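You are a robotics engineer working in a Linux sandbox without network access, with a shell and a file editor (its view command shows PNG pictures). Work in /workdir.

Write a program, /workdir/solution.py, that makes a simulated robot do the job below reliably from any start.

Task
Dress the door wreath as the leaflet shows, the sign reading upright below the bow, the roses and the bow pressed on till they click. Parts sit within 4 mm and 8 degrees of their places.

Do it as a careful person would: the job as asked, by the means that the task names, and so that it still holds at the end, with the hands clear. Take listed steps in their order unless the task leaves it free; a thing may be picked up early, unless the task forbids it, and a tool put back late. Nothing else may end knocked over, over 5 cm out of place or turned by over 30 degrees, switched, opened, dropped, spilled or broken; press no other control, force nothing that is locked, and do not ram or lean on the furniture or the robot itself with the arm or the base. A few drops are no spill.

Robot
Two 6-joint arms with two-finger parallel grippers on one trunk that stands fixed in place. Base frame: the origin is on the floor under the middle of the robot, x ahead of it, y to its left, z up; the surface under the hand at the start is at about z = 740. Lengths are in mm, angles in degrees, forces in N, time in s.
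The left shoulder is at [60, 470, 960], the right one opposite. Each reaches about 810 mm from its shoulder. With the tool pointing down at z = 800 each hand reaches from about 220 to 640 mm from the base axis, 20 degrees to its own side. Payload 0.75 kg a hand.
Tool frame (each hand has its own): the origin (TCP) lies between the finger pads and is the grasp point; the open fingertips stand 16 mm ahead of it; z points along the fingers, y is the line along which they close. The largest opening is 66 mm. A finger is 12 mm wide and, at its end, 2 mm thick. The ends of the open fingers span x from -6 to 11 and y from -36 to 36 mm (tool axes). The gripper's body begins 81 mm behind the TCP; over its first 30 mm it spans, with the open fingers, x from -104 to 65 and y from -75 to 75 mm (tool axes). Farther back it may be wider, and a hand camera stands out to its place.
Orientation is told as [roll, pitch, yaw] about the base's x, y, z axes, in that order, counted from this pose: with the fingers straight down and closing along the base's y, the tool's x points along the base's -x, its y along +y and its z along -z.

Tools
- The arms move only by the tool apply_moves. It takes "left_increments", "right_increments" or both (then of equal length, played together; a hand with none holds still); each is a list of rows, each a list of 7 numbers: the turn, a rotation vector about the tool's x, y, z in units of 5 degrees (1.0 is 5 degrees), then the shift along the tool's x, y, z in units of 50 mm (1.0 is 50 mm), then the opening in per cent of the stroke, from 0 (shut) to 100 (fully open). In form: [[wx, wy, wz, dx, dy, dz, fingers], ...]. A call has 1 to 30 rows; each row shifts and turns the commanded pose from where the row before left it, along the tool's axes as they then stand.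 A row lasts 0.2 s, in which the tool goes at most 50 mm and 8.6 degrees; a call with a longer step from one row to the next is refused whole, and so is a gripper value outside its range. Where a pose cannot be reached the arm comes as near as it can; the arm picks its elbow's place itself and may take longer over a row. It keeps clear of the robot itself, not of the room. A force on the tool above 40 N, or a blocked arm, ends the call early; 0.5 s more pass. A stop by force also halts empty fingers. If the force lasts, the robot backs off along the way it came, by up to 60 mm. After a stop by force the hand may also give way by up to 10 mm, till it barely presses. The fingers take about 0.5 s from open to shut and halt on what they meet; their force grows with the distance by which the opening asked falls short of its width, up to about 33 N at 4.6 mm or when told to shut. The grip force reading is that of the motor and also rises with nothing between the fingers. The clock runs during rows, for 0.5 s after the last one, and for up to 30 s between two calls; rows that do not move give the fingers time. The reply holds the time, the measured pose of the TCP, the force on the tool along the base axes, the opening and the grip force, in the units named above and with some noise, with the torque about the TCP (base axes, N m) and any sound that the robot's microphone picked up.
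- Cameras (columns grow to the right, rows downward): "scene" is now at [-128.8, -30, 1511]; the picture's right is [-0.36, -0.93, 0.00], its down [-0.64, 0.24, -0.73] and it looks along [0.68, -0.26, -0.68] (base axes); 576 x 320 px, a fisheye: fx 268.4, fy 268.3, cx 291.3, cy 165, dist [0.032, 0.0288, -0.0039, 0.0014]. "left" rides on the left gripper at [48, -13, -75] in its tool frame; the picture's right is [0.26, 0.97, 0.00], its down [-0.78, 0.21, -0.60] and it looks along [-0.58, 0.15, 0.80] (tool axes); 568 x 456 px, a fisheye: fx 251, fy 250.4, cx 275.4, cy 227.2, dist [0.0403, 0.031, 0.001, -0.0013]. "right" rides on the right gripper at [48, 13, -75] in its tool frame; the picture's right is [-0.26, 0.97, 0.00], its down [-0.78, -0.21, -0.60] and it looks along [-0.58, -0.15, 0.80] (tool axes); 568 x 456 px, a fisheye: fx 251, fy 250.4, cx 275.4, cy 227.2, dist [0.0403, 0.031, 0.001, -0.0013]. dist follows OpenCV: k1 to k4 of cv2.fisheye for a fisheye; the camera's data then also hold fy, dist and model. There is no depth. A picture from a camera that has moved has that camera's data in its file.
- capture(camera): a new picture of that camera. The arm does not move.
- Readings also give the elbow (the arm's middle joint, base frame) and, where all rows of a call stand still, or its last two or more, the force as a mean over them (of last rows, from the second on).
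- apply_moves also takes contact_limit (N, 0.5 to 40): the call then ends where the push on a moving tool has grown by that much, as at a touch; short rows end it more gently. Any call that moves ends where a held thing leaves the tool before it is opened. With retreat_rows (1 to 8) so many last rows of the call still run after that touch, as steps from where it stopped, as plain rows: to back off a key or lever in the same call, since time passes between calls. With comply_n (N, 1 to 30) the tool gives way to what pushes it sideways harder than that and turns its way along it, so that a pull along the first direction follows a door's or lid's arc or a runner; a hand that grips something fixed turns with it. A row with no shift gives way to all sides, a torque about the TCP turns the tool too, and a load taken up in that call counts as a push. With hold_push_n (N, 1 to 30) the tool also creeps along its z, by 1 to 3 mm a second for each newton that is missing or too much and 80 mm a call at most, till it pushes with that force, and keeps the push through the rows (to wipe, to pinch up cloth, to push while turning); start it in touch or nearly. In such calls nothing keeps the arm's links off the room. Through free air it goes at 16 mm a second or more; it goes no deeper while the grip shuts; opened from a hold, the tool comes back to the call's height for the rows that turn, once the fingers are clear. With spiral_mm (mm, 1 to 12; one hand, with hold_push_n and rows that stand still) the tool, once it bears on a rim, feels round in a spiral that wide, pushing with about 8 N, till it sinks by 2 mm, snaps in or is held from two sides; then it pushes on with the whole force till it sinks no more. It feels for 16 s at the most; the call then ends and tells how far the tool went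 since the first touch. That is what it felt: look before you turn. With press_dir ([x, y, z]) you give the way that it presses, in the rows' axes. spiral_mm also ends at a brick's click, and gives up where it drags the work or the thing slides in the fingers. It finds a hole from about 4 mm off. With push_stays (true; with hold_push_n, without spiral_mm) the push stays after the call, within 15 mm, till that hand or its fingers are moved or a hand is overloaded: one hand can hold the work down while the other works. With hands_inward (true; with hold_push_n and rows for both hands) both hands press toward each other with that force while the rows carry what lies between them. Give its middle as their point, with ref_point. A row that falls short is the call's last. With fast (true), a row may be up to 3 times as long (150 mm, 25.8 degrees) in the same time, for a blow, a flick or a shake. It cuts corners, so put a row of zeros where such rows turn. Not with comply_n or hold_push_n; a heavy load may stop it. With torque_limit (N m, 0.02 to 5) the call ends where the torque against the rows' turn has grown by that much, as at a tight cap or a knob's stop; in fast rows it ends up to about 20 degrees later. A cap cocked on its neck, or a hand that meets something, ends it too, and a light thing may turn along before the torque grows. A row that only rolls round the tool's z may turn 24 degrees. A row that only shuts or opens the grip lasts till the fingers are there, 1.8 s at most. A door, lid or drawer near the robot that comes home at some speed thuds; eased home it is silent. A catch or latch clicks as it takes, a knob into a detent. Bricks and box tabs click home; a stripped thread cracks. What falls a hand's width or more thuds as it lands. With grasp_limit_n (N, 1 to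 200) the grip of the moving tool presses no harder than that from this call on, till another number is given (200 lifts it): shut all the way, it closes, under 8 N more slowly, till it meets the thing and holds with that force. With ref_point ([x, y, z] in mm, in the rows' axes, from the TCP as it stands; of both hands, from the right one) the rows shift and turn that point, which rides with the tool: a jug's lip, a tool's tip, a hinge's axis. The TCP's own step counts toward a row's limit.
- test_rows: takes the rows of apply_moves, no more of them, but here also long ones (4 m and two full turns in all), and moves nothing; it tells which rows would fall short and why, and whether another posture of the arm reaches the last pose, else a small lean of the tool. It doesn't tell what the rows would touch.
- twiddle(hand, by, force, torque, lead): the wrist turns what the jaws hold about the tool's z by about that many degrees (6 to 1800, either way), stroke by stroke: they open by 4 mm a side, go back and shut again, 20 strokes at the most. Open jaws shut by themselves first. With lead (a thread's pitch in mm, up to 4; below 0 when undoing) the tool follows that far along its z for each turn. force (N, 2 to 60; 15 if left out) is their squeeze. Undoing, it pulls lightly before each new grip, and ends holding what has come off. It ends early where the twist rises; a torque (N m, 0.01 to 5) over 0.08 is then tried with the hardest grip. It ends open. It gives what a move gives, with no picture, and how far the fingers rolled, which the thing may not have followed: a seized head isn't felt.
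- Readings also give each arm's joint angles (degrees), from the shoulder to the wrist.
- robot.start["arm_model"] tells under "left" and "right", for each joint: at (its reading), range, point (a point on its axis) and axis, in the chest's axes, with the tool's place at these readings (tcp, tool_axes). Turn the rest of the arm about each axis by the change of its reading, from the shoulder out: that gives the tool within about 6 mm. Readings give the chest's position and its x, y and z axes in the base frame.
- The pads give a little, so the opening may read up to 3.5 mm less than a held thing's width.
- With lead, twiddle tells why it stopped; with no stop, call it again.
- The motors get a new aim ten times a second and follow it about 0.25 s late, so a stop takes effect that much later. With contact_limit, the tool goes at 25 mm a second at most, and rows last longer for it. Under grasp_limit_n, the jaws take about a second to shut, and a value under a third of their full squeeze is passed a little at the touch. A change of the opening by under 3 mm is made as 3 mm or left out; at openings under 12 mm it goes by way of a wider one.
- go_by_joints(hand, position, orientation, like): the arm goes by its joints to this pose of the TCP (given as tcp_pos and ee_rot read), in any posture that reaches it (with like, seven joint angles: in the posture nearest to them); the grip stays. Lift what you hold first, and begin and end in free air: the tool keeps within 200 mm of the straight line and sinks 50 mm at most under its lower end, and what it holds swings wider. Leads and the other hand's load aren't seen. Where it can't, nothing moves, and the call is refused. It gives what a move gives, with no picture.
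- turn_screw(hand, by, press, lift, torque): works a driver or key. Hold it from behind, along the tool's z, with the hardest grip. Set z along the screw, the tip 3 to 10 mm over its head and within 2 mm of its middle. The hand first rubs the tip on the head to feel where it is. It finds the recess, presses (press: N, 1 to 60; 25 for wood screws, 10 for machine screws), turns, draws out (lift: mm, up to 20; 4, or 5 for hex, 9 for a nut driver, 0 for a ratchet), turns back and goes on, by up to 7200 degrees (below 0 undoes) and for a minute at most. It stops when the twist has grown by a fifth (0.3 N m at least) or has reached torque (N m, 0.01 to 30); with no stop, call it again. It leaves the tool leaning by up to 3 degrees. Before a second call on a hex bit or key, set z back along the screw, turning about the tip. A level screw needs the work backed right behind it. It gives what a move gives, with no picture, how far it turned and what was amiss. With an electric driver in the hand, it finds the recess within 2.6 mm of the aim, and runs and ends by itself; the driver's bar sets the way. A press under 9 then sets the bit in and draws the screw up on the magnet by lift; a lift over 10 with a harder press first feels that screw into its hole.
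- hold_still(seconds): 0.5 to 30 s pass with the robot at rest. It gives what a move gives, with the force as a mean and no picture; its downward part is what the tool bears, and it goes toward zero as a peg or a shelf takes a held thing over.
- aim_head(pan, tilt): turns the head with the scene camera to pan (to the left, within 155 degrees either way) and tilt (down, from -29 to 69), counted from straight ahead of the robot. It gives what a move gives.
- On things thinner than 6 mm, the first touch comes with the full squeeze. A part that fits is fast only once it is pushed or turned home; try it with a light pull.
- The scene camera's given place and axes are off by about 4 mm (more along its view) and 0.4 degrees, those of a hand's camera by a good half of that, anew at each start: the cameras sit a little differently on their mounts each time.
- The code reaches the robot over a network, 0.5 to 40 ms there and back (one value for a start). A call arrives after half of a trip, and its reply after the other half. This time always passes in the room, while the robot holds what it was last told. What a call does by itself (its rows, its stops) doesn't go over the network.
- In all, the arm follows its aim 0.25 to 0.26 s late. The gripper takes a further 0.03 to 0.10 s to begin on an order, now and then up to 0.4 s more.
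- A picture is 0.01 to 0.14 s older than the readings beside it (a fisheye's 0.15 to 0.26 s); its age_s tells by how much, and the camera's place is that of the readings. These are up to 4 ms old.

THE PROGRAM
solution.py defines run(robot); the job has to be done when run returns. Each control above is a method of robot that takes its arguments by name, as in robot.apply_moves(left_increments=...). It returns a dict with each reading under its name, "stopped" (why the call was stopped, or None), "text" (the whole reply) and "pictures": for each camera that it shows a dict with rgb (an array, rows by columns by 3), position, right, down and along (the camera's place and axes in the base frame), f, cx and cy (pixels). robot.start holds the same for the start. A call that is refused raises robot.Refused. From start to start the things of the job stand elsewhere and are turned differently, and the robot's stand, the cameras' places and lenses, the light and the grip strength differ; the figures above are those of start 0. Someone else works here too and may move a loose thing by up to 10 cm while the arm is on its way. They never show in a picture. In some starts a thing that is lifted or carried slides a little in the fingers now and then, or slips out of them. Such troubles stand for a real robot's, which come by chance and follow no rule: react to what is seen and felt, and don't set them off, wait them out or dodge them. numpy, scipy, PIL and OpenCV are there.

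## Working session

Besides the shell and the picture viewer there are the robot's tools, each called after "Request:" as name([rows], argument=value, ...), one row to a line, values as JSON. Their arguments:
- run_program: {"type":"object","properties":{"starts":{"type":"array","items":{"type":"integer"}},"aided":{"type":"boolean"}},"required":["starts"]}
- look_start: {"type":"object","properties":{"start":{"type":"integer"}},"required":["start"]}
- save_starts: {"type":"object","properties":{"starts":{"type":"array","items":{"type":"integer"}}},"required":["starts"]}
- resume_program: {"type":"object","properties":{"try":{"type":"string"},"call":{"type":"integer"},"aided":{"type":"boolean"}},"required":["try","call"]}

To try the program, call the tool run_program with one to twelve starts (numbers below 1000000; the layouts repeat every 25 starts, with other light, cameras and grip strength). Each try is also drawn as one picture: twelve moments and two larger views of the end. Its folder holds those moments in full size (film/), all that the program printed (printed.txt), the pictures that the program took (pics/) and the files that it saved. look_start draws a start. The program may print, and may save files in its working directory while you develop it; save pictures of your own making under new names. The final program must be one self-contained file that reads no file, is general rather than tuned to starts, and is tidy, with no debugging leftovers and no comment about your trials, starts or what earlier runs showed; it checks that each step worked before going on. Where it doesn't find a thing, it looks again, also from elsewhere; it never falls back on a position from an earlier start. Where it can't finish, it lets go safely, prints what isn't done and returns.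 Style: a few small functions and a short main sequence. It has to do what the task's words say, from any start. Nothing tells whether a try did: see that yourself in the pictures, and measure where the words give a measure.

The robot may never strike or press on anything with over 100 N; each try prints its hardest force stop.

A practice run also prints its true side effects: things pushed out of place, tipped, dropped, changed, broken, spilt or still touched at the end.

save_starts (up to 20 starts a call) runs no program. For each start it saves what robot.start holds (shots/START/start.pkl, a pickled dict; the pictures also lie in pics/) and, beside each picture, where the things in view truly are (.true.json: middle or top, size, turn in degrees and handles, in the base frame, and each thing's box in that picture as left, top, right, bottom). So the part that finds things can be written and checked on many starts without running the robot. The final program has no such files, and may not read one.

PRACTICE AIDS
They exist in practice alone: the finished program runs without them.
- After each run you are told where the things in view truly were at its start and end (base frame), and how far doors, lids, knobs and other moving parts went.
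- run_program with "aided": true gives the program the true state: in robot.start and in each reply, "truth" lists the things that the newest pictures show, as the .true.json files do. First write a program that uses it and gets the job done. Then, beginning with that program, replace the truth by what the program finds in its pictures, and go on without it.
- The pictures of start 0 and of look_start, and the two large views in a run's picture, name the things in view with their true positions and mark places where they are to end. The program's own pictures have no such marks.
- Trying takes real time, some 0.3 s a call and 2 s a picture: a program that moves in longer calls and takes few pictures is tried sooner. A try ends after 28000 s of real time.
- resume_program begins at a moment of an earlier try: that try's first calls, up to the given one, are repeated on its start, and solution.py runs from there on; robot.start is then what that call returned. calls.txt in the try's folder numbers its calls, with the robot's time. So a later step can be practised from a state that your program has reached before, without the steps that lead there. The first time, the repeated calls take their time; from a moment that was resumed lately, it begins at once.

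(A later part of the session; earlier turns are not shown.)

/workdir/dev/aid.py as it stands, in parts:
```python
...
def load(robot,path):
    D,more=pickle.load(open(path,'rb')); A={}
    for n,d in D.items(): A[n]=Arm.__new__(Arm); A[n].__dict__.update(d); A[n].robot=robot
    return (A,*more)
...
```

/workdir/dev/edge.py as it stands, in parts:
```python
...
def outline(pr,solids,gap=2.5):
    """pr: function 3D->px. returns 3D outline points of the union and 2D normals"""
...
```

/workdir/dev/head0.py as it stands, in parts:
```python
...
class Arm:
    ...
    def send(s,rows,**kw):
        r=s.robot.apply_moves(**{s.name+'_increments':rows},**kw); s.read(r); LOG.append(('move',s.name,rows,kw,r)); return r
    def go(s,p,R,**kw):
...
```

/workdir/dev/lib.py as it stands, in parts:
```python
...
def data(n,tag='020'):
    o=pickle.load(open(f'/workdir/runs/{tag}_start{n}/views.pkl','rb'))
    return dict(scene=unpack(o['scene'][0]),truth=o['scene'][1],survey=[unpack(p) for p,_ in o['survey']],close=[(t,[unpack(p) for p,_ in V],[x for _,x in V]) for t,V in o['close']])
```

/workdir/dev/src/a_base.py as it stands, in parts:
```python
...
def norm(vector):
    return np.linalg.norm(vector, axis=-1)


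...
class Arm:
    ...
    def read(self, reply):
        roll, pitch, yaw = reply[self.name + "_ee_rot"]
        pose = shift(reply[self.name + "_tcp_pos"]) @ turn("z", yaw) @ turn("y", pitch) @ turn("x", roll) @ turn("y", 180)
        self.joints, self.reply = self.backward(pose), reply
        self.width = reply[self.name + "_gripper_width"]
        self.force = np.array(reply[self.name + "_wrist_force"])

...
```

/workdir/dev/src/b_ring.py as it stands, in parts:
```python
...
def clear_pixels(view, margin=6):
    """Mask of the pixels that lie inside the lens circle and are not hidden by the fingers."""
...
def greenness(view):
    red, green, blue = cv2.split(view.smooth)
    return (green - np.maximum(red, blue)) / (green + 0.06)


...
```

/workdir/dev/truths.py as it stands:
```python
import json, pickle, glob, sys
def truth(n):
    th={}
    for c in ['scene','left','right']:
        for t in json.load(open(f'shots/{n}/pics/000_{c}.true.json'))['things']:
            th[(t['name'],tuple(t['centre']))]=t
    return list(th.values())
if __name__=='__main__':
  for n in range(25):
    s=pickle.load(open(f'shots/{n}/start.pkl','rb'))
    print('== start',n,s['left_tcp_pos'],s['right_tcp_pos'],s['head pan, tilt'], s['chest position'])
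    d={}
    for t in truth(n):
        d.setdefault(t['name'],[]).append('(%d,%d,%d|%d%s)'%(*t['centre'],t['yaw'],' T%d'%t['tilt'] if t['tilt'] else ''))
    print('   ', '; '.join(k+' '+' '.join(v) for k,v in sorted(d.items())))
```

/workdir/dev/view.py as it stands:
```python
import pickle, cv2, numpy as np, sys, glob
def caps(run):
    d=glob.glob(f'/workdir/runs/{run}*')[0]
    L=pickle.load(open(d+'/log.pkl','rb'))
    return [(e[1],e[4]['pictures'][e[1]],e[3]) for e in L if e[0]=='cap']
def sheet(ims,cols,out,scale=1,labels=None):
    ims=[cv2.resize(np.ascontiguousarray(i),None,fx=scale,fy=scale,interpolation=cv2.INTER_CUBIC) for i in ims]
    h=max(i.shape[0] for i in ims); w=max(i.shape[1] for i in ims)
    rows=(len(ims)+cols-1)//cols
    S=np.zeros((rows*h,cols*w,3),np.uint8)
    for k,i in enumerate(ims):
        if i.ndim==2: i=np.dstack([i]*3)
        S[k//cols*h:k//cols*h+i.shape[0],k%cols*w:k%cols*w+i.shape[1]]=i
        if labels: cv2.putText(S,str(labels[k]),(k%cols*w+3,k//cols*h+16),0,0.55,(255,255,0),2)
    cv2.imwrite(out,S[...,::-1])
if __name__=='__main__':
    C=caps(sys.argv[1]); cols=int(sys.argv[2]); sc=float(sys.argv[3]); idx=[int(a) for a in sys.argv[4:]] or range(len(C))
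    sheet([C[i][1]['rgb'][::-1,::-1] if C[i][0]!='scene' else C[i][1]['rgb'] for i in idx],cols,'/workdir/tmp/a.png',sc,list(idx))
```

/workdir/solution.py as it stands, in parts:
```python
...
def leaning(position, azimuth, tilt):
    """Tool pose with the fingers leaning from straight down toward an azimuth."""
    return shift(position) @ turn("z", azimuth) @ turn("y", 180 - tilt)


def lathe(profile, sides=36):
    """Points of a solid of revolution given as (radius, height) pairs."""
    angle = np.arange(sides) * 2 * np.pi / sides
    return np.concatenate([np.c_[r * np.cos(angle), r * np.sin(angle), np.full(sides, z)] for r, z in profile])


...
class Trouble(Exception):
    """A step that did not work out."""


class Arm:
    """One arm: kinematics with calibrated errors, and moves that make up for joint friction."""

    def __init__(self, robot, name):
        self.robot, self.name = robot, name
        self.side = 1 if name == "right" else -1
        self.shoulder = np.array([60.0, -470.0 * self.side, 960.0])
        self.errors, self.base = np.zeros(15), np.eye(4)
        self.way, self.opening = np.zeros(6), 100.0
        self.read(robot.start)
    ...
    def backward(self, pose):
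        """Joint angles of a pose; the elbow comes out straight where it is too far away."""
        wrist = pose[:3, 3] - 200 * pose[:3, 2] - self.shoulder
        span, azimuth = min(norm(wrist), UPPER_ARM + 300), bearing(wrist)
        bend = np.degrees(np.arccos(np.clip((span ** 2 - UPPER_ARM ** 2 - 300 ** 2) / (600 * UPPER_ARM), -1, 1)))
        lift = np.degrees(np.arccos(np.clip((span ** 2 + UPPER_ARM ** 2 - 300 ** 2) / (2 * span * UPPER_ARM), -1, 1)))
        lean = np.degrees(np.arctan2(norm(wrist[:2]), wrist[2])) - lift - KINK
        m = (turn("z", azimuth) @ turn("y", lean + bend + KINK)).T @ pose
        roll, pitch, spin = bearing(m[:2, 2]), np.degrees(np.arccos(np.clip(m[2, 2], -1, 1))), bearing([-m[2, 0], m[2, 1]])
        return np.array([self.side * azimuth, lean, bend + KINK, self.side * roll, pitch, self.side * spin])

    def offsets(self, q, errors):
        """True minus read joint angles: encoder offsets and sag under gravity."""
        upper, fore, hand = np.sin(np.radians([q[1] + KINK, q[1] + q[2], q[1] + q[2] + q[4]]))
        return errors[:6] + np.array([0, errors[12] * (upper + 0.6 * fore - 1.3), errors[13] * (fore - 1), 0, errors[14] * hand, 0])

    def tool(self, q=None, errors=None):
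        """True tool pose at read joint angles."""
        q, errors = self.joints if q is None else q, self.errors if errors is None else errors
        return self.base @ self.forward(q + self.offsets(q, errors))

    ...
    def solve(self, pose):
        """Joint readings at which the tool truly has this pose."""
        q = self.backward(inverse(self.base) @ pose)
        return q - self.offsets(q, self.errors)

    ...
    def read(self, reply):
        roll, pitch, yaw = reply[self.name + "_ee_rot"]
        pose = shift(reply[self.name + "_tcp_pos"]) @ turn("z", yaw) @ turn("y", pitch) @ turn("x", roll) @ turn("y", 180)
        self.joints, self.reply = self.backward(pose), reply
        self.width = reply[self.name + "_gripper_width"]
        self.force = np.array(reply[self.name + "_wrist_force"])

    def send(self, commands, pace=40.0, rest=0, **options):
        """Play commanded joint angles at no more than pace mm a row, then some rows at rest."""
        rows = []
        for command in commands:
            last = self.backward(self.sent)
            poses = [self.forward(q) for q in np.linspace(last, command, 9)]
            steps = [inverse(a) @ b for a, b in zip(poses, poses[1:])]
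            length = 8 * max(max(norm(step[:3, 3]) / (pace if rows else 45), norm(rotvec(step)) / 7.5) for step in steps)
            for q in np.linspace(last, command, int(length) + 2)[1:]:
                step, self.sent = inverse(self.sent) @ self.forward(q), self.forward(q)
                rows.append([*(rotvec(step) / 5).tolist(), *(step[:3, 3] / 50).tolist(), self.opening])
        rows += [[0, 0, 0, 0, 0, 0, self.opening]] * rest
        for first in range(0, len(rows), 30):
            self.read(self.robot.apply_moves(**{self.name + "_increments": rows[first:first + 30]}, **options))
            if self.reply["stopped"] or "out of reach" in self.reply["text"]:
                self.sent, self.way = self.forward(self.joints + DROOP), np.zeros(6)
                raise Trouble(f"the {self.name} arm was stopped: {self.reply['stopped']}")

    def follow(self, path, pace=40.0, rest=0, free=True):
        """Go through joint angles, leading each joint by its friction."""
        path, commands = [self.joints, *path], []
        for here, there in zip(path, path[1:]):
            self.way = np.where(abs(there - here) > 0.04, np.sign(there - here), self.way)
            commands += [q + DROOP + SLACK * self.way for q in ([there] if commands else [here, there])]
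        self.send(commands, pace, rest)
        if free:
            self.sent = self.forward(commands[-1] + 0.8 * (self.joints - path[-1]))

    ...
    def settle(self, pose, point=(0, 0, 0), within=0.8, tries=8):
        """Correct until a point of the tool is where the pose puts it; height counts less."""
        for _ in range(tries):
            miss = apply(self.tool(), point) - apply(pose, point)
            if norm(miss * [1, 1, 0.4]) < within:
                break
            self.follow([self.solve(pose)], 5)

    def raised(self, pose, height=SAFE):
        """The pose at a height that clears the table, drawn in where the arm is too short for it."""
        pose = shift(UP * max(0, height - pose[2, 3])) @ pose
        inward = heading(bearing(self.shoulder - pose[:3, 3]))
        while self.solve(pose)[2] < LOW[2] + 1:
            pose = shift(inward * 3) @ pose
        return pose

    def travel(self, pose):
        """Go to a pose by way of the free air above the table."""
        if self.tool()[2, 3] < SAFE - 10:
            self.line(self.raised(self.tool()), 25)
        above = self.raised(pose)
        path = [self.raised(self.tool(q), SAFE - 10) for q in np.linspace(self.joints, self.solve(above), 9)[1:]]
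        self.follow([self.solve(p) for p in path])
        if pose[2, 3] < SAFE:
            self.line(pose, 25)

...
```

View /workdir/tmp/a.png

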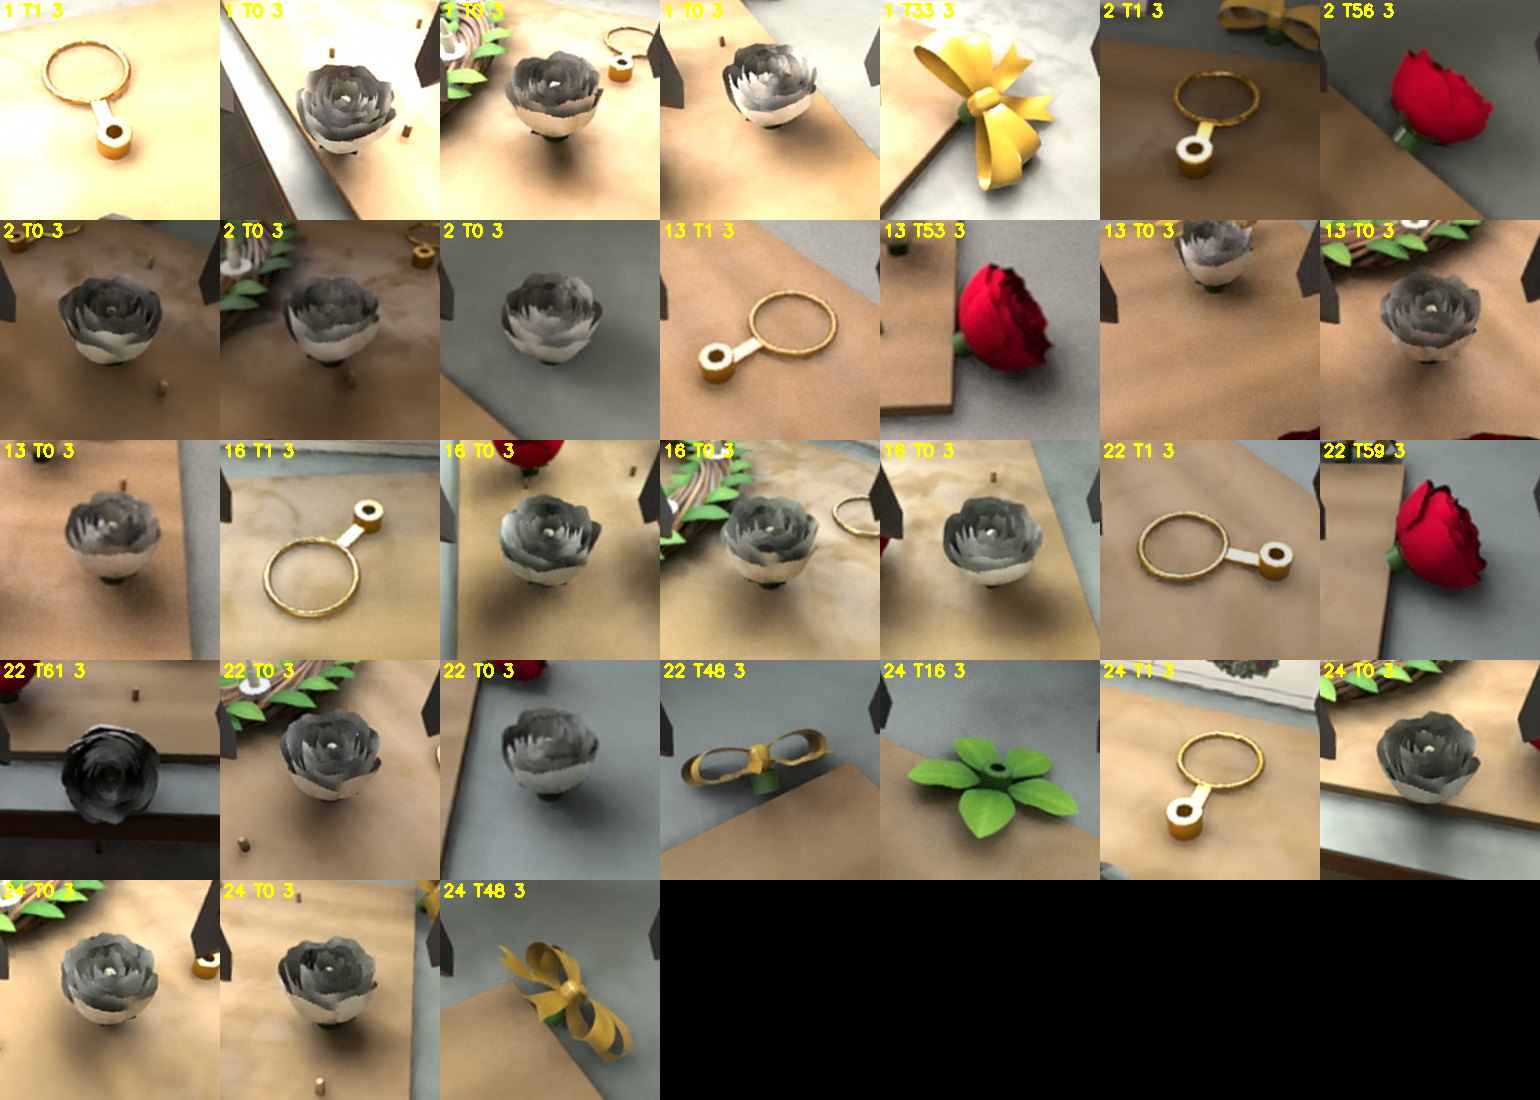

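```bash
cd /workdir; cat > tmp/t.py <<'E'
exec(open('/workdir/dev/lib.py').read())
ims=[];lab=[]
for n in(1,22):
    D=data(n)
    for v in D['survey']: ims.append(v.rgb[::-1,::-1]); lab.append(n)
for n in(1,2,16,24):
    for t,V,T in data(n)['close']:
        if 'sign' in t['name']: ims.append(V[-1].rgb[::-1,::-1]); lab.append(n)
sheet(ims,4,'tmp/a.png',.8,lab)
E
python3 tmp/t.py
```

```text
(no output)
```

View /workdir/tmp/a.png

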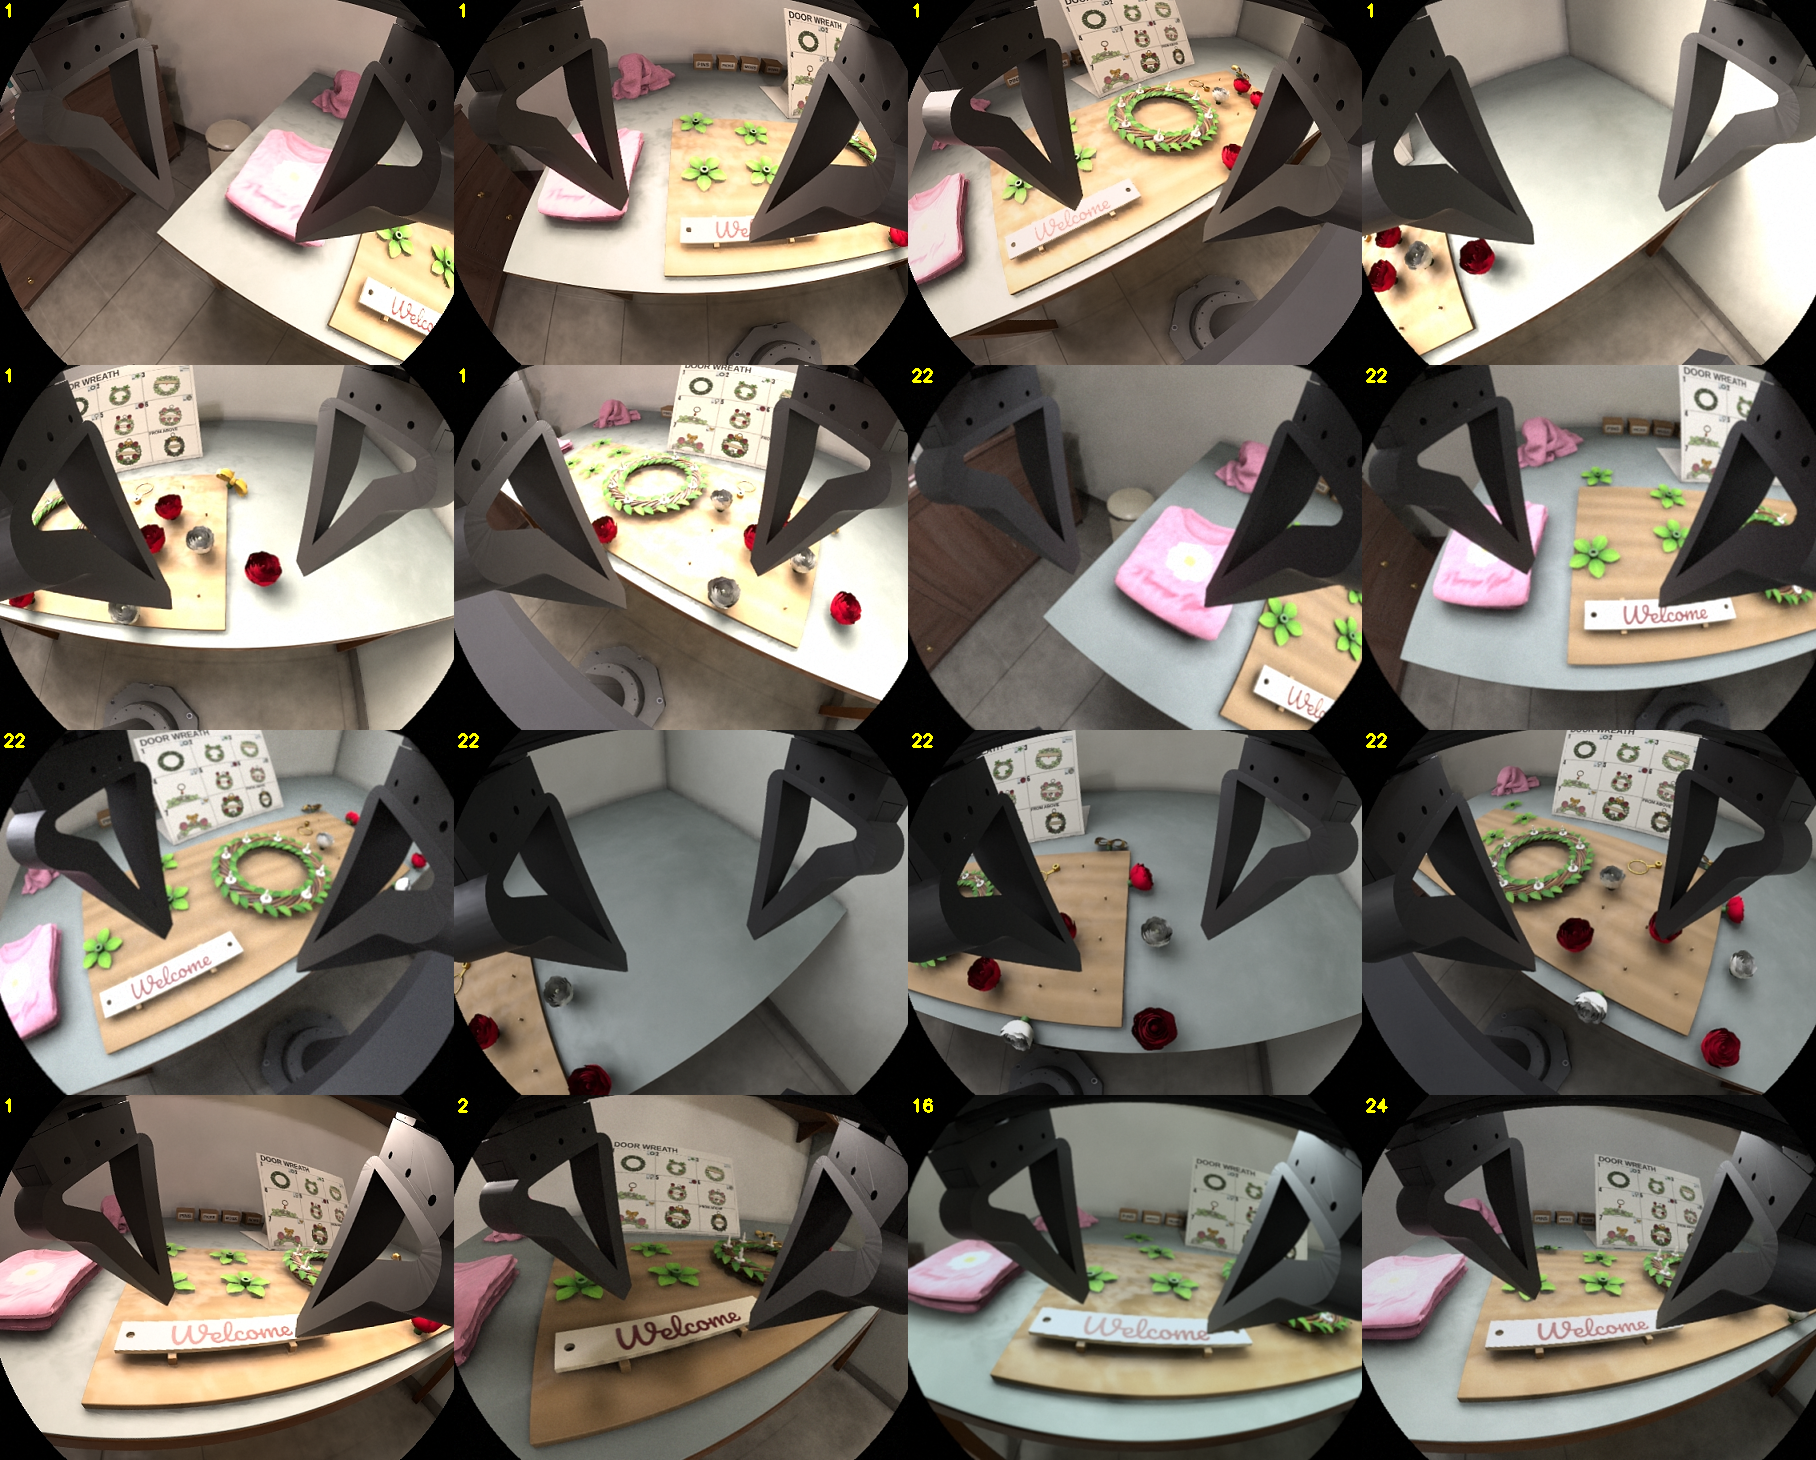

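```bash
cd /workdir; cat > tmp/det.py <<'E'
exec(open('/workdir/dev/lib.py').read())
def ramp(x,lo,hi): return np.clip((x-lo)/(hi-lo),0,1).astype(np.float32)
def red(v): r,g,b=cv2.split(v.smooth); return ramp((r-np.maximum(g,b))/(r+.03),.4,.6)
def gold(v): r,g,b=cv2.split(v.smooth); return ramp((g-b)/(g+.03),.36,.48)*(r>g)
def green(v): return ramp(greenness(v),.05,.17)
def tan(v): r,g,b=cv2.split(v.smooth); return ramp((r-b)/(r+.03),.12,.22)*(g>b)
def novel(v,k=15):
    root=np.sqrt(v.smooth); d=root-cv2.medianBlur((root*255).astype(np.uint8),k)/255
    return norm(d).astype(np.float32)
def busy(v):
    root=np.sqrt(v.smooth); g=norm(cv2.morphologyEx(root,cv2.MORPH_GRADIENT,np.ones((3,3))))
    return g.astype(np.float32)
if __name__=='__main__':
  ims=[]
  for n in(1,2,22):
    D=data(n); V=D['survey']+[D['scene']]
    for v in (V[4],V[5]):
        print(n,np.percentile(busy(v)[clear_pixels(v)>0],[25,50,75]))
        ims+=[v.rgb[::-1,::-1],(ramp(novel(v),0,.15)*255).astype(np.uint8)[::-1,::-1],(ramp(busy(v),0,.2)*255).astype(np.uint8)[::-1,::-1],(np.dstack([gold(v),tan(v)*.5,red(v)])*255).astype(np.uint8)[::-1,::-1]]
  sheet([i[80:380,:450] for i in ims],4,'tmp/a.png',.9)
E
python3 tmp/det.py
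```

```text
1 [0.01 0.02 0.04]
1 [0.01 0.02 0.06]
2 [0.01 0.02 0.04]
2 [0.01 0.02 0.07]
22 [0.01 0.01 0.03]
22 [0.01 0.02 0.07]
```

View /workdir/tmp/a.png

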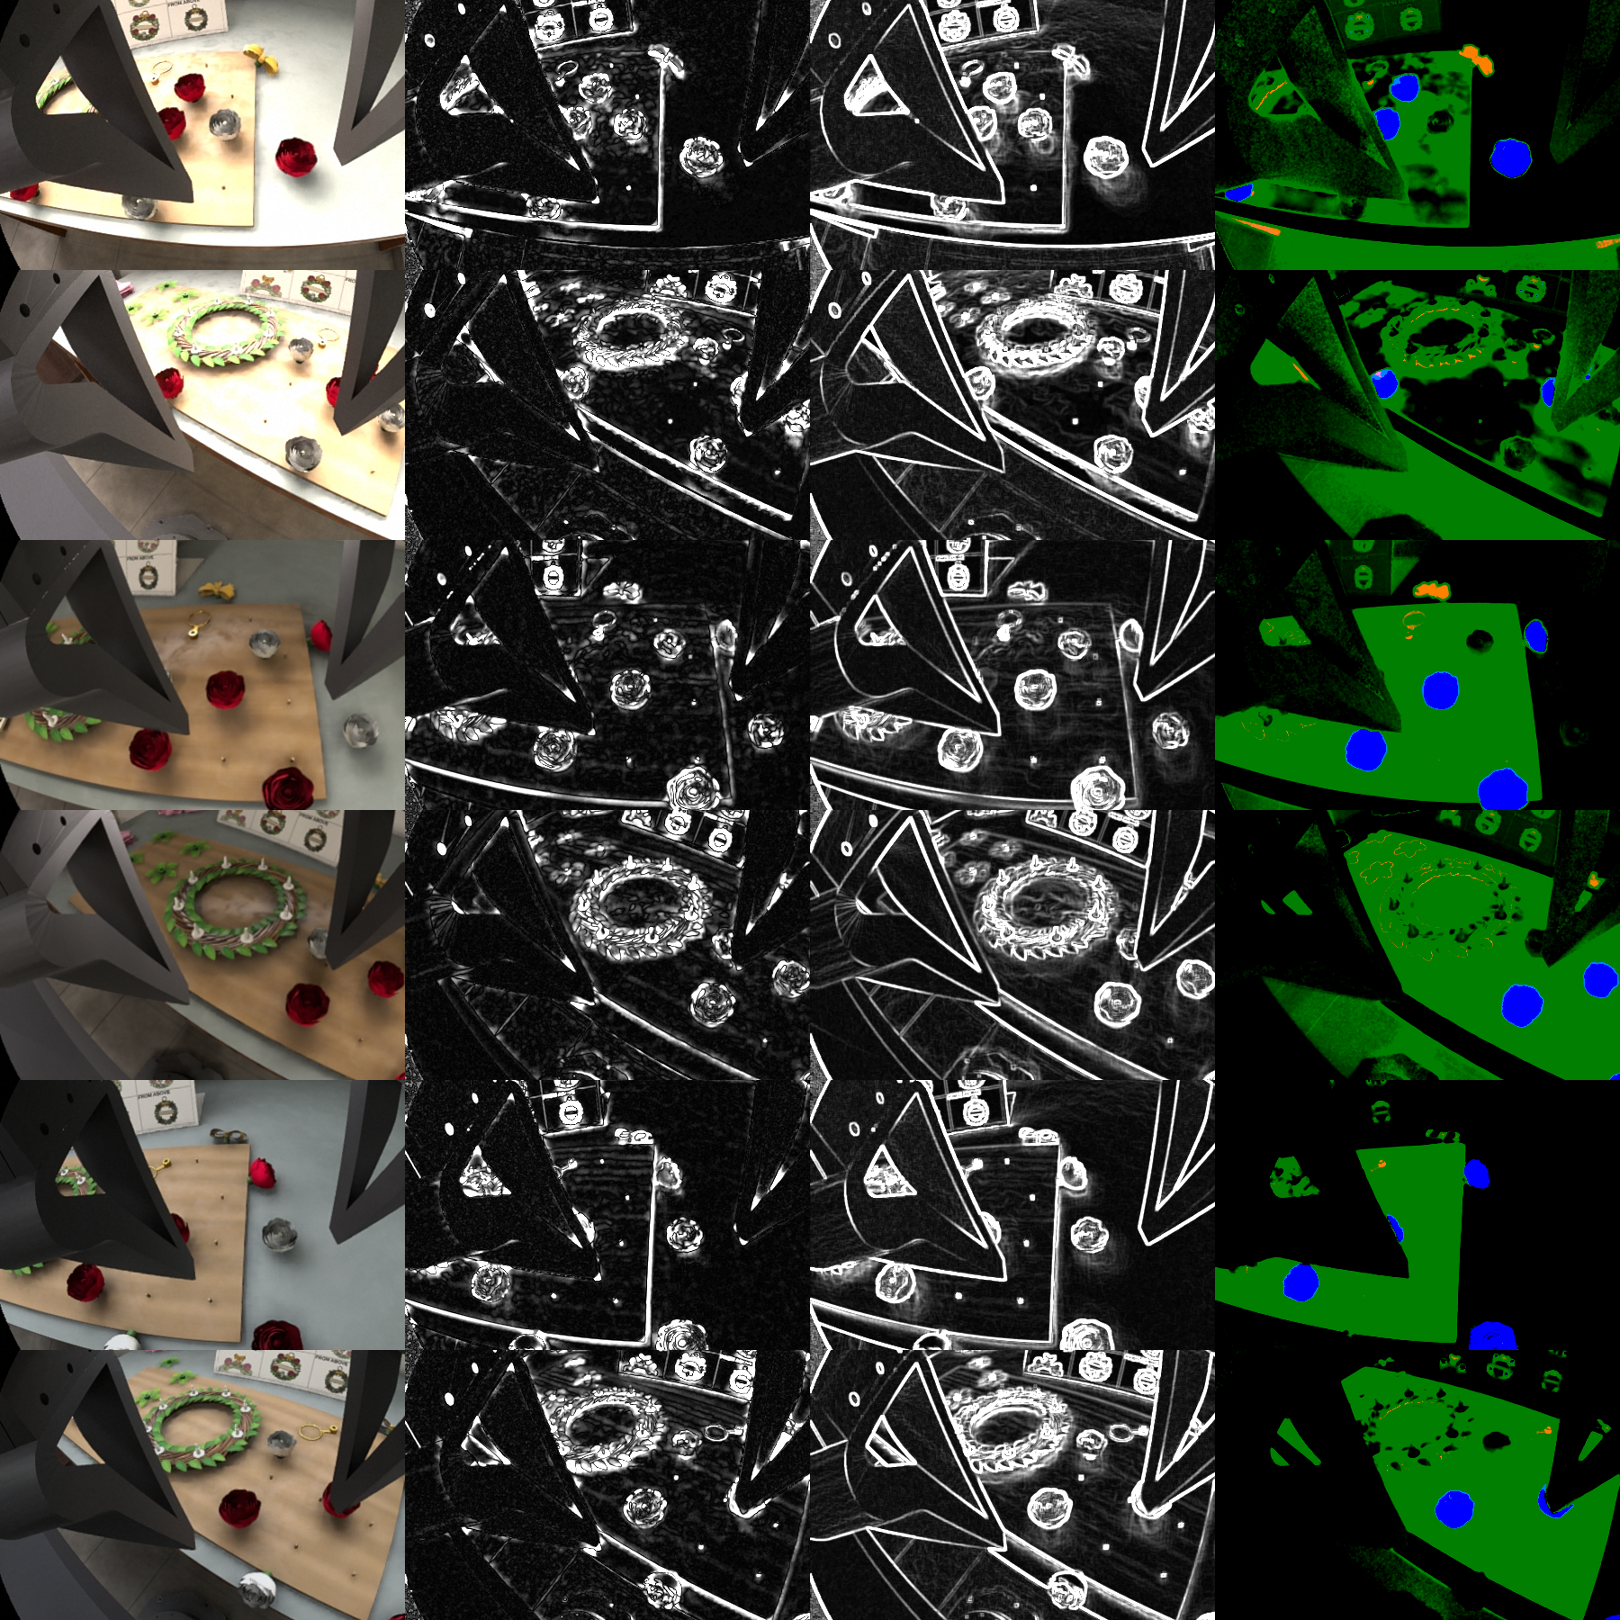

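```bash
cd /workdir; mkdir -p old; cp -r dev/src old/src1; cp dev/lib.py old/lib1.py; rm dev/src/a_base.py dev/src/b_ring.py
cat > dev/src/a_base.py <<'E'
"""Dress the door wreath: find each part with the hand cameras and set it on its peg, in the leaflet's order."""
import cv2
import numpy as np
from scipy.optimize import least_squares
from scipy.spatial.transform import Rotation

TABLE, BOARD, DISC, PEG_TOP, SAFE = 740.0, 749.0, 775.0, 796.0, 895.0
UP = np.array([0.0, 0.0, 1.0])


class Trouble(Exception):
    """A step that did not work out."""


# ---------------------------------------------------------------- geometry
# Poses are 4x4 matrices in mm; most of these helpers also take stacks of them.

def turn(axis, degrees):
    """Pose that turns about the x, y or z axis."""
    c, s = np.cos(np.radians(degrees)), np.sin(np.radians(degrees))
    i, j = {"x": (1, 2), "y": (2, 0), "z": (0, 1)}[axis]
    pose = np.zeros(np.shape(c) + (4, 4)) + np.eye(4)
    pose[..., i, i], pose[..., i, j], pose[..., j, i], pose[..., j, j] = c, -s, s, c
    return pose


def shift(vector, rotvec=None):
    """Pose from a position and an optional rotation vector in degrees."""
    pose = np.zeros(np.shape(vector)[:-1] + (4, 4)) + np.eye(4)
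    pose[..., :3, 3] = vector
    if rotvec is not None:
        pose[:3, :3] = cv2.Rodrigues(np.radians(np.asarray(rotvec, float)))[0]
    return pose


def apply(pose, points):
    offset = pose[..., None, :3, 3] if pose.ndim > 2 and np.ndim(points) > 1 else pose[..., :3, 3]
    return np.asarray(points, float) @ np.swapaxes(pose[..., :3, :3], -1, -2) + offset


def inverse(pose):
    return np.linalg.inv(pose)


def rotvec(pose):
    return Rotation.from_matrix(pose[:3, :3]).as_rotvec(degrees=True)


def norm(vector):
    return np.sqrt(np.einsum("...i,...i", vector, vector))


def ramp(value, low, high):
    return np.clip((value - low) / (high - low), 0, 1)


def arccos(value):
    return np.degrees(np.arccos(np.clip(value, -1, 1)))


def wrap(degrees, period=360):
    return (degrees + period / 2) % period - period / 2


def bearing(vector):
    return np.degrees(np.arctan2(vector[..., 1], vector[..., 0]))


def heading(degrees):
    return turn("z", degrees)[..., :3, 0]


def leaning(position, azimuth, tilt):
    """Tool pose with the fingers leaning from straight down toward an azimuth."""
    return shift(position) @ turn("z", azimuth) @ turn("y", 180 - tilt)


def lathe(profile, sides=24):
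    """Points of a solid of revolution given as (radius, height) pairs."""
    return np.concatenate([radius * heading(np.arange(sides) * 360 / sides) + height * UP for radius, height in profile])


def box(xs, ys, zs):
    return np.array([(x, y, z) for x in xs for y in ys for z in zs], float)


# -------------------------------------------------------------------- arms

UPPER_ARM, KINK = np.hypot(60, 300), np.degrees(np.arctan2(60, 300))
LOW = np.array([-170, -100, 24, -170, 12, -172])
HIGH = np.array([170, 68, 170, 170, 122, 172])
SLACK = np.array([0.09, 0.82, 0.3, 0.05, 0.05, 0.05])  # degrees by which friction holds a joint back
DROOP = np.array([0.0, -0.7, 0.1, 0.0, -0.2, 0.0])  # degrees by which a joint is led against gravity
STIFFNESS = np.array([1, 4.5, 3.8, np.inf, 1.5, np.inf])  # N m per degree


class Arm:
    """One arm: kinematics with calibrated errors, and moves that make up for joint friction."""

    def __init__(self, robot, name):
        self.robot, self.name = robot, name
        self.side = 1 if name == "right" else -1
        self.shoulder = np.array([60.0, -470.0 * self.side, 960.0])
        self.errors, self.base = np.zeros(15), np.eye(4)
        self.way, self.opening = np.zeros(6), 100.0
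        self.read(robot.start)
        self.sent = self.forward(self.joints)
        self.mount = inverse(self.sent) @ camera_pose(robot.start["pictures"][name])

    def forward(self, q):
        pose = shift(self.shoulder) @ turn("z", self.side * q[0]) @ turn("y", q[1]) @ shift([60, 0, 300])
        pose = pose @ turn("y", q[2]) @ shift([0, 0, 300]) @ turn("z", self.side * q[3])
        return pose @ turn("y", q[4]) @ turn("z", self.side * q[5]) @ shift([0, 0, 200])

    def backward(self, pose):
        """Joint angles of a pose; the elbow comes out straight where it is too far away."""
        wrist = pose[..., :3, 3] - 200 * pose[..., :3, 2] - self.shoulder
        span, azimuth = np.minimum(norm(wrist), UPPER_ARM + 300), bearing(wrist)
        elbow = arccos((span ** 2 - UPPER_ARM ** 2 - 300 ** 2) / (600 * UPPER_ARM)) + KINK
        lift = arccos((span ** 2 + UPPER_ARM ** 2 - 300 ** 2) / (2 * span * UPPER_ARM))
        lean = arccos(wrist[..., 2] / norm(wrist)) - lift - KINK
        hand = turn("y", -lean - elbow) @ turn("z", -azimuth) @ pose
        roll, pitch, spin = bearing(hand[..., 2]), arccos(hand[..., 2, 2]), bearing(hand[..., 2, :2] * [-1, 1])
        return np.stack([self.side * azimuth, lean, elbow, self.side * roll, pitch, self.side * spin], -1)

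    def offsets(self, q, errors):
        """True minus read joint angles: encoder offsets and sag under gravity."""
        upper, fore, hand = (np.sin(np.radians(q[..., links].sum(-1) + kink))
                             for links, kink in (([1], KINK), ([1, 2], 0), ([1, 2, 4], 0)))
        sag = np.stack([upper + 0.6 * fore - 1.3, fore - 1, hand], -1) * errors[12:]
        return errors[:6] + sag @ np.eye(6)[[1, 2, 4]]

    def tool(self, q=None, errors=None):
        """True tool pose at read joint angles."""
        q, errors = self.joints if q is None else q, self.errors if errors is None else errors
        return self.base @ self.forward(q + self.offsets(q, errors))

    def eye(self, q, errors):
        """True pose of the hand camera at read joint angles."""
        return self.tool(q, errors) @ shift(errors[6:9]) @ self.mount @ shift([0, 0, 0], errors[9:12])

    def solve(self, pose):
        """Joint readings at which the tool truly has this pose."""
        q = self.backward(inverse(self.base) @ pose)
        return q - self.offsets(q, self.errors)

    def margin(self, pose):
        """Degrees that are left to the nearest joint limit; below zero the pose is out of reach."""
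        q = self.solve(pose)
        return np.minimum(q - LOW, HIGH - q).min(-1)

    def read(self, reply):
        roll, pitch, yaw = reply[self.name + "_ee_rot"]
        pose = shift(reply[self.name + "_tcp_pos"]) @ turn("z", yaw) @ turn("y", pitch) @ turn("x", roll) @ turn("y", 180)
        self.joints, self.width, self.text = self.backward(pose), reply[self.name + "_gripper_width"], reply["text"]

    def send(self, commands, pace=40.0, rest=0, **options):
        """Play commanded joint angles at no more than pace mm a row, then some rows at rest."""
        rows = []
        for command in commands:
            last = self.backward(self.sent)
            poses = [self.forward(q) for q in np.linspace(last, command, 5)]
            steps = [inverse(a) @ b for a, b in zip(poses, poses[1:])]
            length = 4 * max(max(norm(step[:3, 3]) / (pace if rows else 45), norm(rotvec(step)) / 7.5) for step in steps)
            for q in np.linspace(last, command, int(length) + 2)[1:]:
                step, self.sent = inverse(self.sent) @ self.forward(q), self.forward(q)
                rows.append([*(rotvec(step) / 5).tolist(), *(step[:3, 3] / 50).tolist(), self.opening])
        rows += [[0, 0, 0, 0, 0, 0, self.opening]] * rest
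        for first in range(0, len(rows), 30):
            reply = self.robot.apply_moves(**{self.name + "_increments": rows[first:first + 30]}, **options)
            self.read(reply)
            if reply["stopped"] or "out of reach" in reply["text"]:
                self.sent, self.way = self.forward(self.joints + DROOP), np.zeros(6)
                raise Trouble(f"the {self.name} arm stopped short: {reply['stopped'] or 'out of reach'}")

    def follow(self, path, pace=40.0, free=True):
        """Go through joint angles, leading each joint by its friction."""
        path, commands = [self.joints, *path], []
        for here, there in zip(path, path[1:]):
            self.way = np.where(abs(there - here) > 0.04, np.sign(there - here), self.way)
            commands += [q + DROOP + SLACK * self.way for q in ([there] if commands else [here, there])]
        self.send(commands, pace)
        if free:
            self.sent = self.forward(commands[-1] + 0.8 * (self.joints - path[-1]))

    def line(self, pose, pace=15.0, free=True):
        """Go to a pose on a straight line; free tells that nothing is touched on the way."""
        start = self.tool()
        step = inverse(start) @ pose
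        count = int(max(norm(step[:3, 3]) / 15, norm(rotvec(step)) / 5)) + 1
        shares = np.arange(1, count + 1) / count
        self.follow([self.solve(start @ shift(step[:3, 3] * f, rotvec(step) * f)) for f in shares], pace, free)

    def settle(self, pose, point, within=0.8):
        """Correct until a point of the tool is where the pose puts it; height counts less."""
        for _ in range(8):
            if norm((apply(self.tool(), point) - apply(pose, point)) * [1, 1, 0.4]) < within:
                break
            self.follow([self.solve(pose)], 5)

    def press(self, pose, force):
        """Lead the joints beyond a pose by what it takes to push straight down with a force."""
        q = self.solve(pose)
        levers = np.array([self.forward(q + step)[2, 3] - self.forward(q)[2, 3] for step in np.eye(6) * np.degrees(1e-3)])
        self.send([q + DROOP + SLACK * self.way - force * levers / STIFFNESS], rest=1)

    def raised(self, pose, height=SAFE):
        """The pose at a height that clears the table, drawn in where the arm is too short for it."""
        pose = shift(UP * max(0, height - pose[2, 3])) @ pose
        inward = heading(bearing(self.shoulder - pose[:3, 3]))
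        while self.solve(pose)[2] < LOW[2] + 1:
            pose = shift(inward * 3) @ pose
        return pose

    def travel(self, pose):
        """Go to a pose by way of the free air above the table."""
        if self.tool()[2, 3] < SAFE - 10:
            self.line(self.raised(self.tool()), 25)
        path = np.linspace(self.joints, self.solve(self.raised(pose)), 9)[1:]
        self.follow([self.solve(self.raised(self.tool(q), SAFE - 10)) for q in path])
        if pose[2, 3] < SAFE:
            self.line(pose, 25)

    def home(self):
        azimuth = -12 * self.side
        pose = leaning(self.shoulder + 380 * heading(azimuth) + 20 * UP, azimuth, 0)
        if norm(self.tool()[:3, 3] - pose[:3, 3]) > 20:
            self.travel(pose)

    def fingers(self, width, **options):
        self.opening = float(np.clip(width / 0.66, 0, 100))
        self.send([], rest=1, **options)
        self.send([], rest=2, **options)

    def look(self):
        self.send([], rest=1)
        return View(self.robot.capture(camera=self.name)["pictures"][self.name], self)


E
cat > dev/src/b_view.py <<'E'
# ---------------------------------------------------------------- pictures

FINGER = [[(x, y, z) for x, z, thick in corners for y in (0, thick)] for corners in (
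    [(11, 16, 2.5), (-1, 16, 2.5), (24, -44, 20), (-11, -63, 24), (24, -63, 24)],
    [(24, -44, 20), (34, -54, 23), (34, -64, 23), (30, -81, 26), (-14, -81, 26), (-11, -63, 24)])]


def finger_solids(width, steps=7):
    """The fingers at an opening, as convex point sets in the tool frame."""
    blend = np.linspace(0, 1, steps)[:, None, None, None]
    solids = [(np.array(part) + [0, width / 2, 0]) * [1, side, 1] for part in FINGER for side in (-1, 1)]
    return [np.unique((solid[:, None] * blend + solid[None] * (1 - blend)).reshape(-1, 3), axis=0) for solid in solids]


def camera_pose(picture):
    pose = shift(picture["position"])
    pose[:3, :3] = Rotation.from_matrix(np.transpose([picture["right"], picture["down"], picture["along"]])).as_matrix()
    return pose


def blur(image, sigma):
    return cv2.GaussianBlur(image.astype(np.float32), (0, 0), sigma)


def sample(image, pixels):
    return cv2.remap(image, np.array(pixels, np.float32, ndmin=3), None, cv2.INTER_LINEAR)


class View:
    """A picture with its lens, the place that it was taken from, and the pixels that nothing hides."""

    def __init__(self, picture, arm=None):
        self.focus, self.centre = np.array([picture["f"], picture["fy"]]), np.array([picture["cx"], picture["cy"]])
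        self.dist, self.pose = picture["dist"], camera_pose(picture)
        self.colour, self.layers = blur(picture["rgb"] / 255, 0.6), {}
        rows, columns = np.indices(self.colour.shape[:2])
        self.clear = (np.hypot(columns - self.centre[0], rows - self.centre[1]) < 1.12 * self.focus[0]).astype(np.float32)
        self.clear[:3], self.clear[-3:], self.clear[:, :3], self.clear[:, -3:] = 0, 0, 0, 0
        if arm:
            self.joints = arm.backward(self.pose @ inverse(arm.mount))
            self.tool, self.pose = arm.tool(self.joints), arm.eye(self.joints, arm.errors)
            self.hide(self.tool, finger_solids(arm.width), 6)

    def layer(self, feature):
        """The image that a feature function makes of the picture."""
        if feature not in self.layers:
            self.layers[feature] = feature(self.colour).astype(np.float32)
        return self.layers[feature]

    def hide(self, pose, solids, margin):
        """Leave the pixels of convex solids out of what is measured."""
        for solid in solids:
            hull = cv2.convexHull(np.clip(self.project(apply(pose, solid)), -2000, 2000).astype(np.int32))
            cv2.fillConvexPoly(self.clear, hull, 0)
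            cv2.polylines(self.clear, [hull], True, 0, 2 * margin)

    def lens(self, local):
        """Pixels of points in the camera's frame."""
        radius = np.maximum(norm(local[..., :2]), 1e-9)
        angle = np.arctan2(radius, local[..., 2])
        bent = angle * np.polyval([*self.dist[::-1], 1], angle ** 2)
        return self.centre + self.focus * local[..., :2] * (bent / radius)[..., None]

    def project(self, points):
        return self.lens(apply(inverse(self.pose), points))


def redness(colour):
    red, green, blue = cv2.split(colour)
    return ramp((red - np.maximum(green, blue)) / (red + 0.03), 0.4, 0.6)


def greenness(colour):
    red, green, blue = cv2.split(colour)
    return ramp((green - np.maximum(red, blue)) / (green + 0.06), 0.04, 0.14)


def goldness(colour):
    red, green, blue = cv2.split(colour)
    return ramp((green - blue) / (green + 0.03), 0.3, 0.55) * (red > green)


def warmth(colour):
    red, green, blue = cv2.split(colour)
    return ramp((red - blue) / (red + 0.03), 0.1, 0.25) * (green > blue)


def greyness(colour):
    return 1 - ramp((colour.max(2) - colour.min(2)) / (colour.max(2) + 0.03), 0.1, 0.35)


def whiteness(colour):
    return colour.min(2) ** 2


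def novelty(colour):
    """How much each pixel stands out from the smooth board or table around it."""
    root = np.sqrt(colour)
    return ramp(norm(root - cv2.medianBlur((root * 255).astype(np.uint8), 17) / 255), 0.02, 0.07)


def grid(centre, half, step):
    """Places on the level of the centre."""
    x, y = np.meshgrid(*(np.arange(-h, h + step / 2, step) for h in np.broadcast_to(half, 2)), indexing="ij")
    return np.dstack([x, y, 0 * x]) + centre


def overhead(views, places, *features):
    """Each feature's mean at the places over the views that show them; near views count more."""
    total, weights = np.zeros((len(features),) + places.shape[:2]), 0.05
    for view in views:
        pixels = view.project(places)
        weight = sample(view.clear, pixels) * np.minimum((350 / norm(places - view.pose[:3, 3])) ** 3, 1)
        total, weights = total + [weight * sample(view.layer(feature), pixels) for feature in features], weights + weight
    return total / weights


def around(image, step, outer, inner=0):
    """Mean of an overhead image over a disc or a ring around each cell."""
    cells = int(outer / step)
    radius = step * np.hypot(*np.mgrid[-cells:cells + 1, -cells:cells + 1])
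    kernel = (radius <= outer) & (radius >= inner)
    return cv2.filter2D(image, -1, kernel / kernel.sum(), borderType=cv2.BORDER_CONSTANT)


E
cat > dev/lib.py <<'E'
import sys, glob, pickle, time
sys.path.insert(0,'/workdir/dev')
for f in sorted(glob.glob('/workdir/dev/src/[a-w]_*.py')): exec(compile(open(f).read(),f,'exec'))
from view import sheet
from truths import truth as truth0
np.set_printoptions(precision=2,suppress=True,linewidth=220)
class Rb:
    def __init__(s,start): s.start=start
def shot(n): return pickle.load(open(f'/workdir/shots/{n}/start.pkl','rb'))
def rgb(v): return (np.clip(v.colour,0,1)*255).astype(np.uint8)
def crop(view,c,half,solids=(),n=300,gamma=1,solids2=()):
    eye=view.pose[:3,3]; d=np.asarray(c,float)-eye; D=norm(d); d/=D
    r=np.cross(d,[0,0,1.]); r/=norm(r); u=np.cross(r,d); a=np.linspace(-half,half,n)
    uv=view.project(c+a[None,:,None]*r-a[:,None,None]*u).astype(np.float32)
    im=cv2.remap(rgb(view),uv,None,cv2.INTER_CUBIC)
    if gamma!=1: im=(255*(im/255.)**gamma).astype(np.uint8)
    for S,col in((solids,(0,255,255)),(solids2,(255,0,255))):
      if len(S):
        P,N=outline(view.project,S,3.0); ok=sample(view.clear,view.project(P))[0]>.9; Q=P-eye; Q=Q*(D/(Q@d))[:,None]
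        for x,y,o in zip(Q@r,Q@u,ok): cv2.circle(im,(int(round((x+half)/(2*half)*(n-1))),int(round((half-y)/(2*half)*(n-1)))),1 if o else 0,col,-1)
    return im
def mkview(im,pose,focus,centre,dist,hand=None):
    v=View(dict(rgb=im,f=focus[0],fy=focus[1],cx=centre[0],cy=centre[1],dist=list(dist),position=pose[:3,3],right=pose[:3,0],down=pose[:3,1],along=pose[:3,2]))
    if hand is not None: v.name,v.tool=hand[:2]; v.hide(v.tool,finger_solids(hand[2]),6)
    return v
def data(n,tag='020'):
    o=pickle.load(open(f'/workdir/runs/{tag}_start{n}/views.pkl','rb'))
    return dict(scene=mkview(*o['scene'][0]),truth=o['scene'][1],survey=[mkview(*p) for p,_ in o['survey']],close=[(t,[mkview(*p) for p,_ in V],[x for _,x in V]) for t,V in o['close']])
def runlog(tag): return pickle.load(open(glob.glob(f'/workdir/runs/{tag}')[0]+'/log.pkl','rb'))
def u8(x): return (np.clip(x,0,1)*255).astype(np.uint8)
E
cat > tmp/det.py <<'E'
exec(open('/workdir/dev/lib.py').read())
ims=[]
for n in(1,2,13,16,22,24):
    D=data(n); V=D['survey']+[D['scene']]; b=[t for t in D['truth'] if 'board' in t['name']][0]['centre']
    t0=time.time()
    P=grid([b[0]+40,b[1]-40,768],(300,560),3); nov,go,gy,re,wa=overhead(V,P,novelty,goldness,greyness,redness,warmth)
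    P2=grid([b[0]+40,b[1]-40,753],(300,560),3); nov2,gr=overhead(V,P2,novelty,greenness)
    print(time.time()-t0)
    f=lambda x:u8(x)[::-1,::-1]
    ims+=[f(np.dstack([re,nov,nov*gy])),f(np.dstack([nov2,gr,nov2*0])),f(np.dstack([go,wa*.5,go*0])),f(np.dstack([around(nov2,3,26,18)-around(nov2,3,13)-around(nov2,3,40,32),around(nov*gy,3,18),around(nov*wa,3,28)]))]
sheet(ims,4,'tmp/a.png',1.25)
E
python3 tmp/det.py
```

```text
Traceback (most recent call last):
  File "/workdir/tmp/det.py", line 4, in <module>
    D=data(n); V=D['survey']+[D['scene']]; b=[t for t in D['truth'] if 'board' in t['name']][0]['centre']
                                             ~~~~~~~~~~~~~~~~~~~~~~~~~~~~~~~~~~~~~~~~~~~~~~~^^^
IndexError: list index out of range
```

```bash
cd /workdir; sed -i "s/for t in D\['truth'\] if 'board'/for t in truth0(n) if 'board'/" tmp/det.py; python3 tmp/det.py
```

```text
0.6492080688476562
0.6421585083007812
0.8344128131866455
0.8318610191345215
0.636873722076416
0.8526561260223389
```

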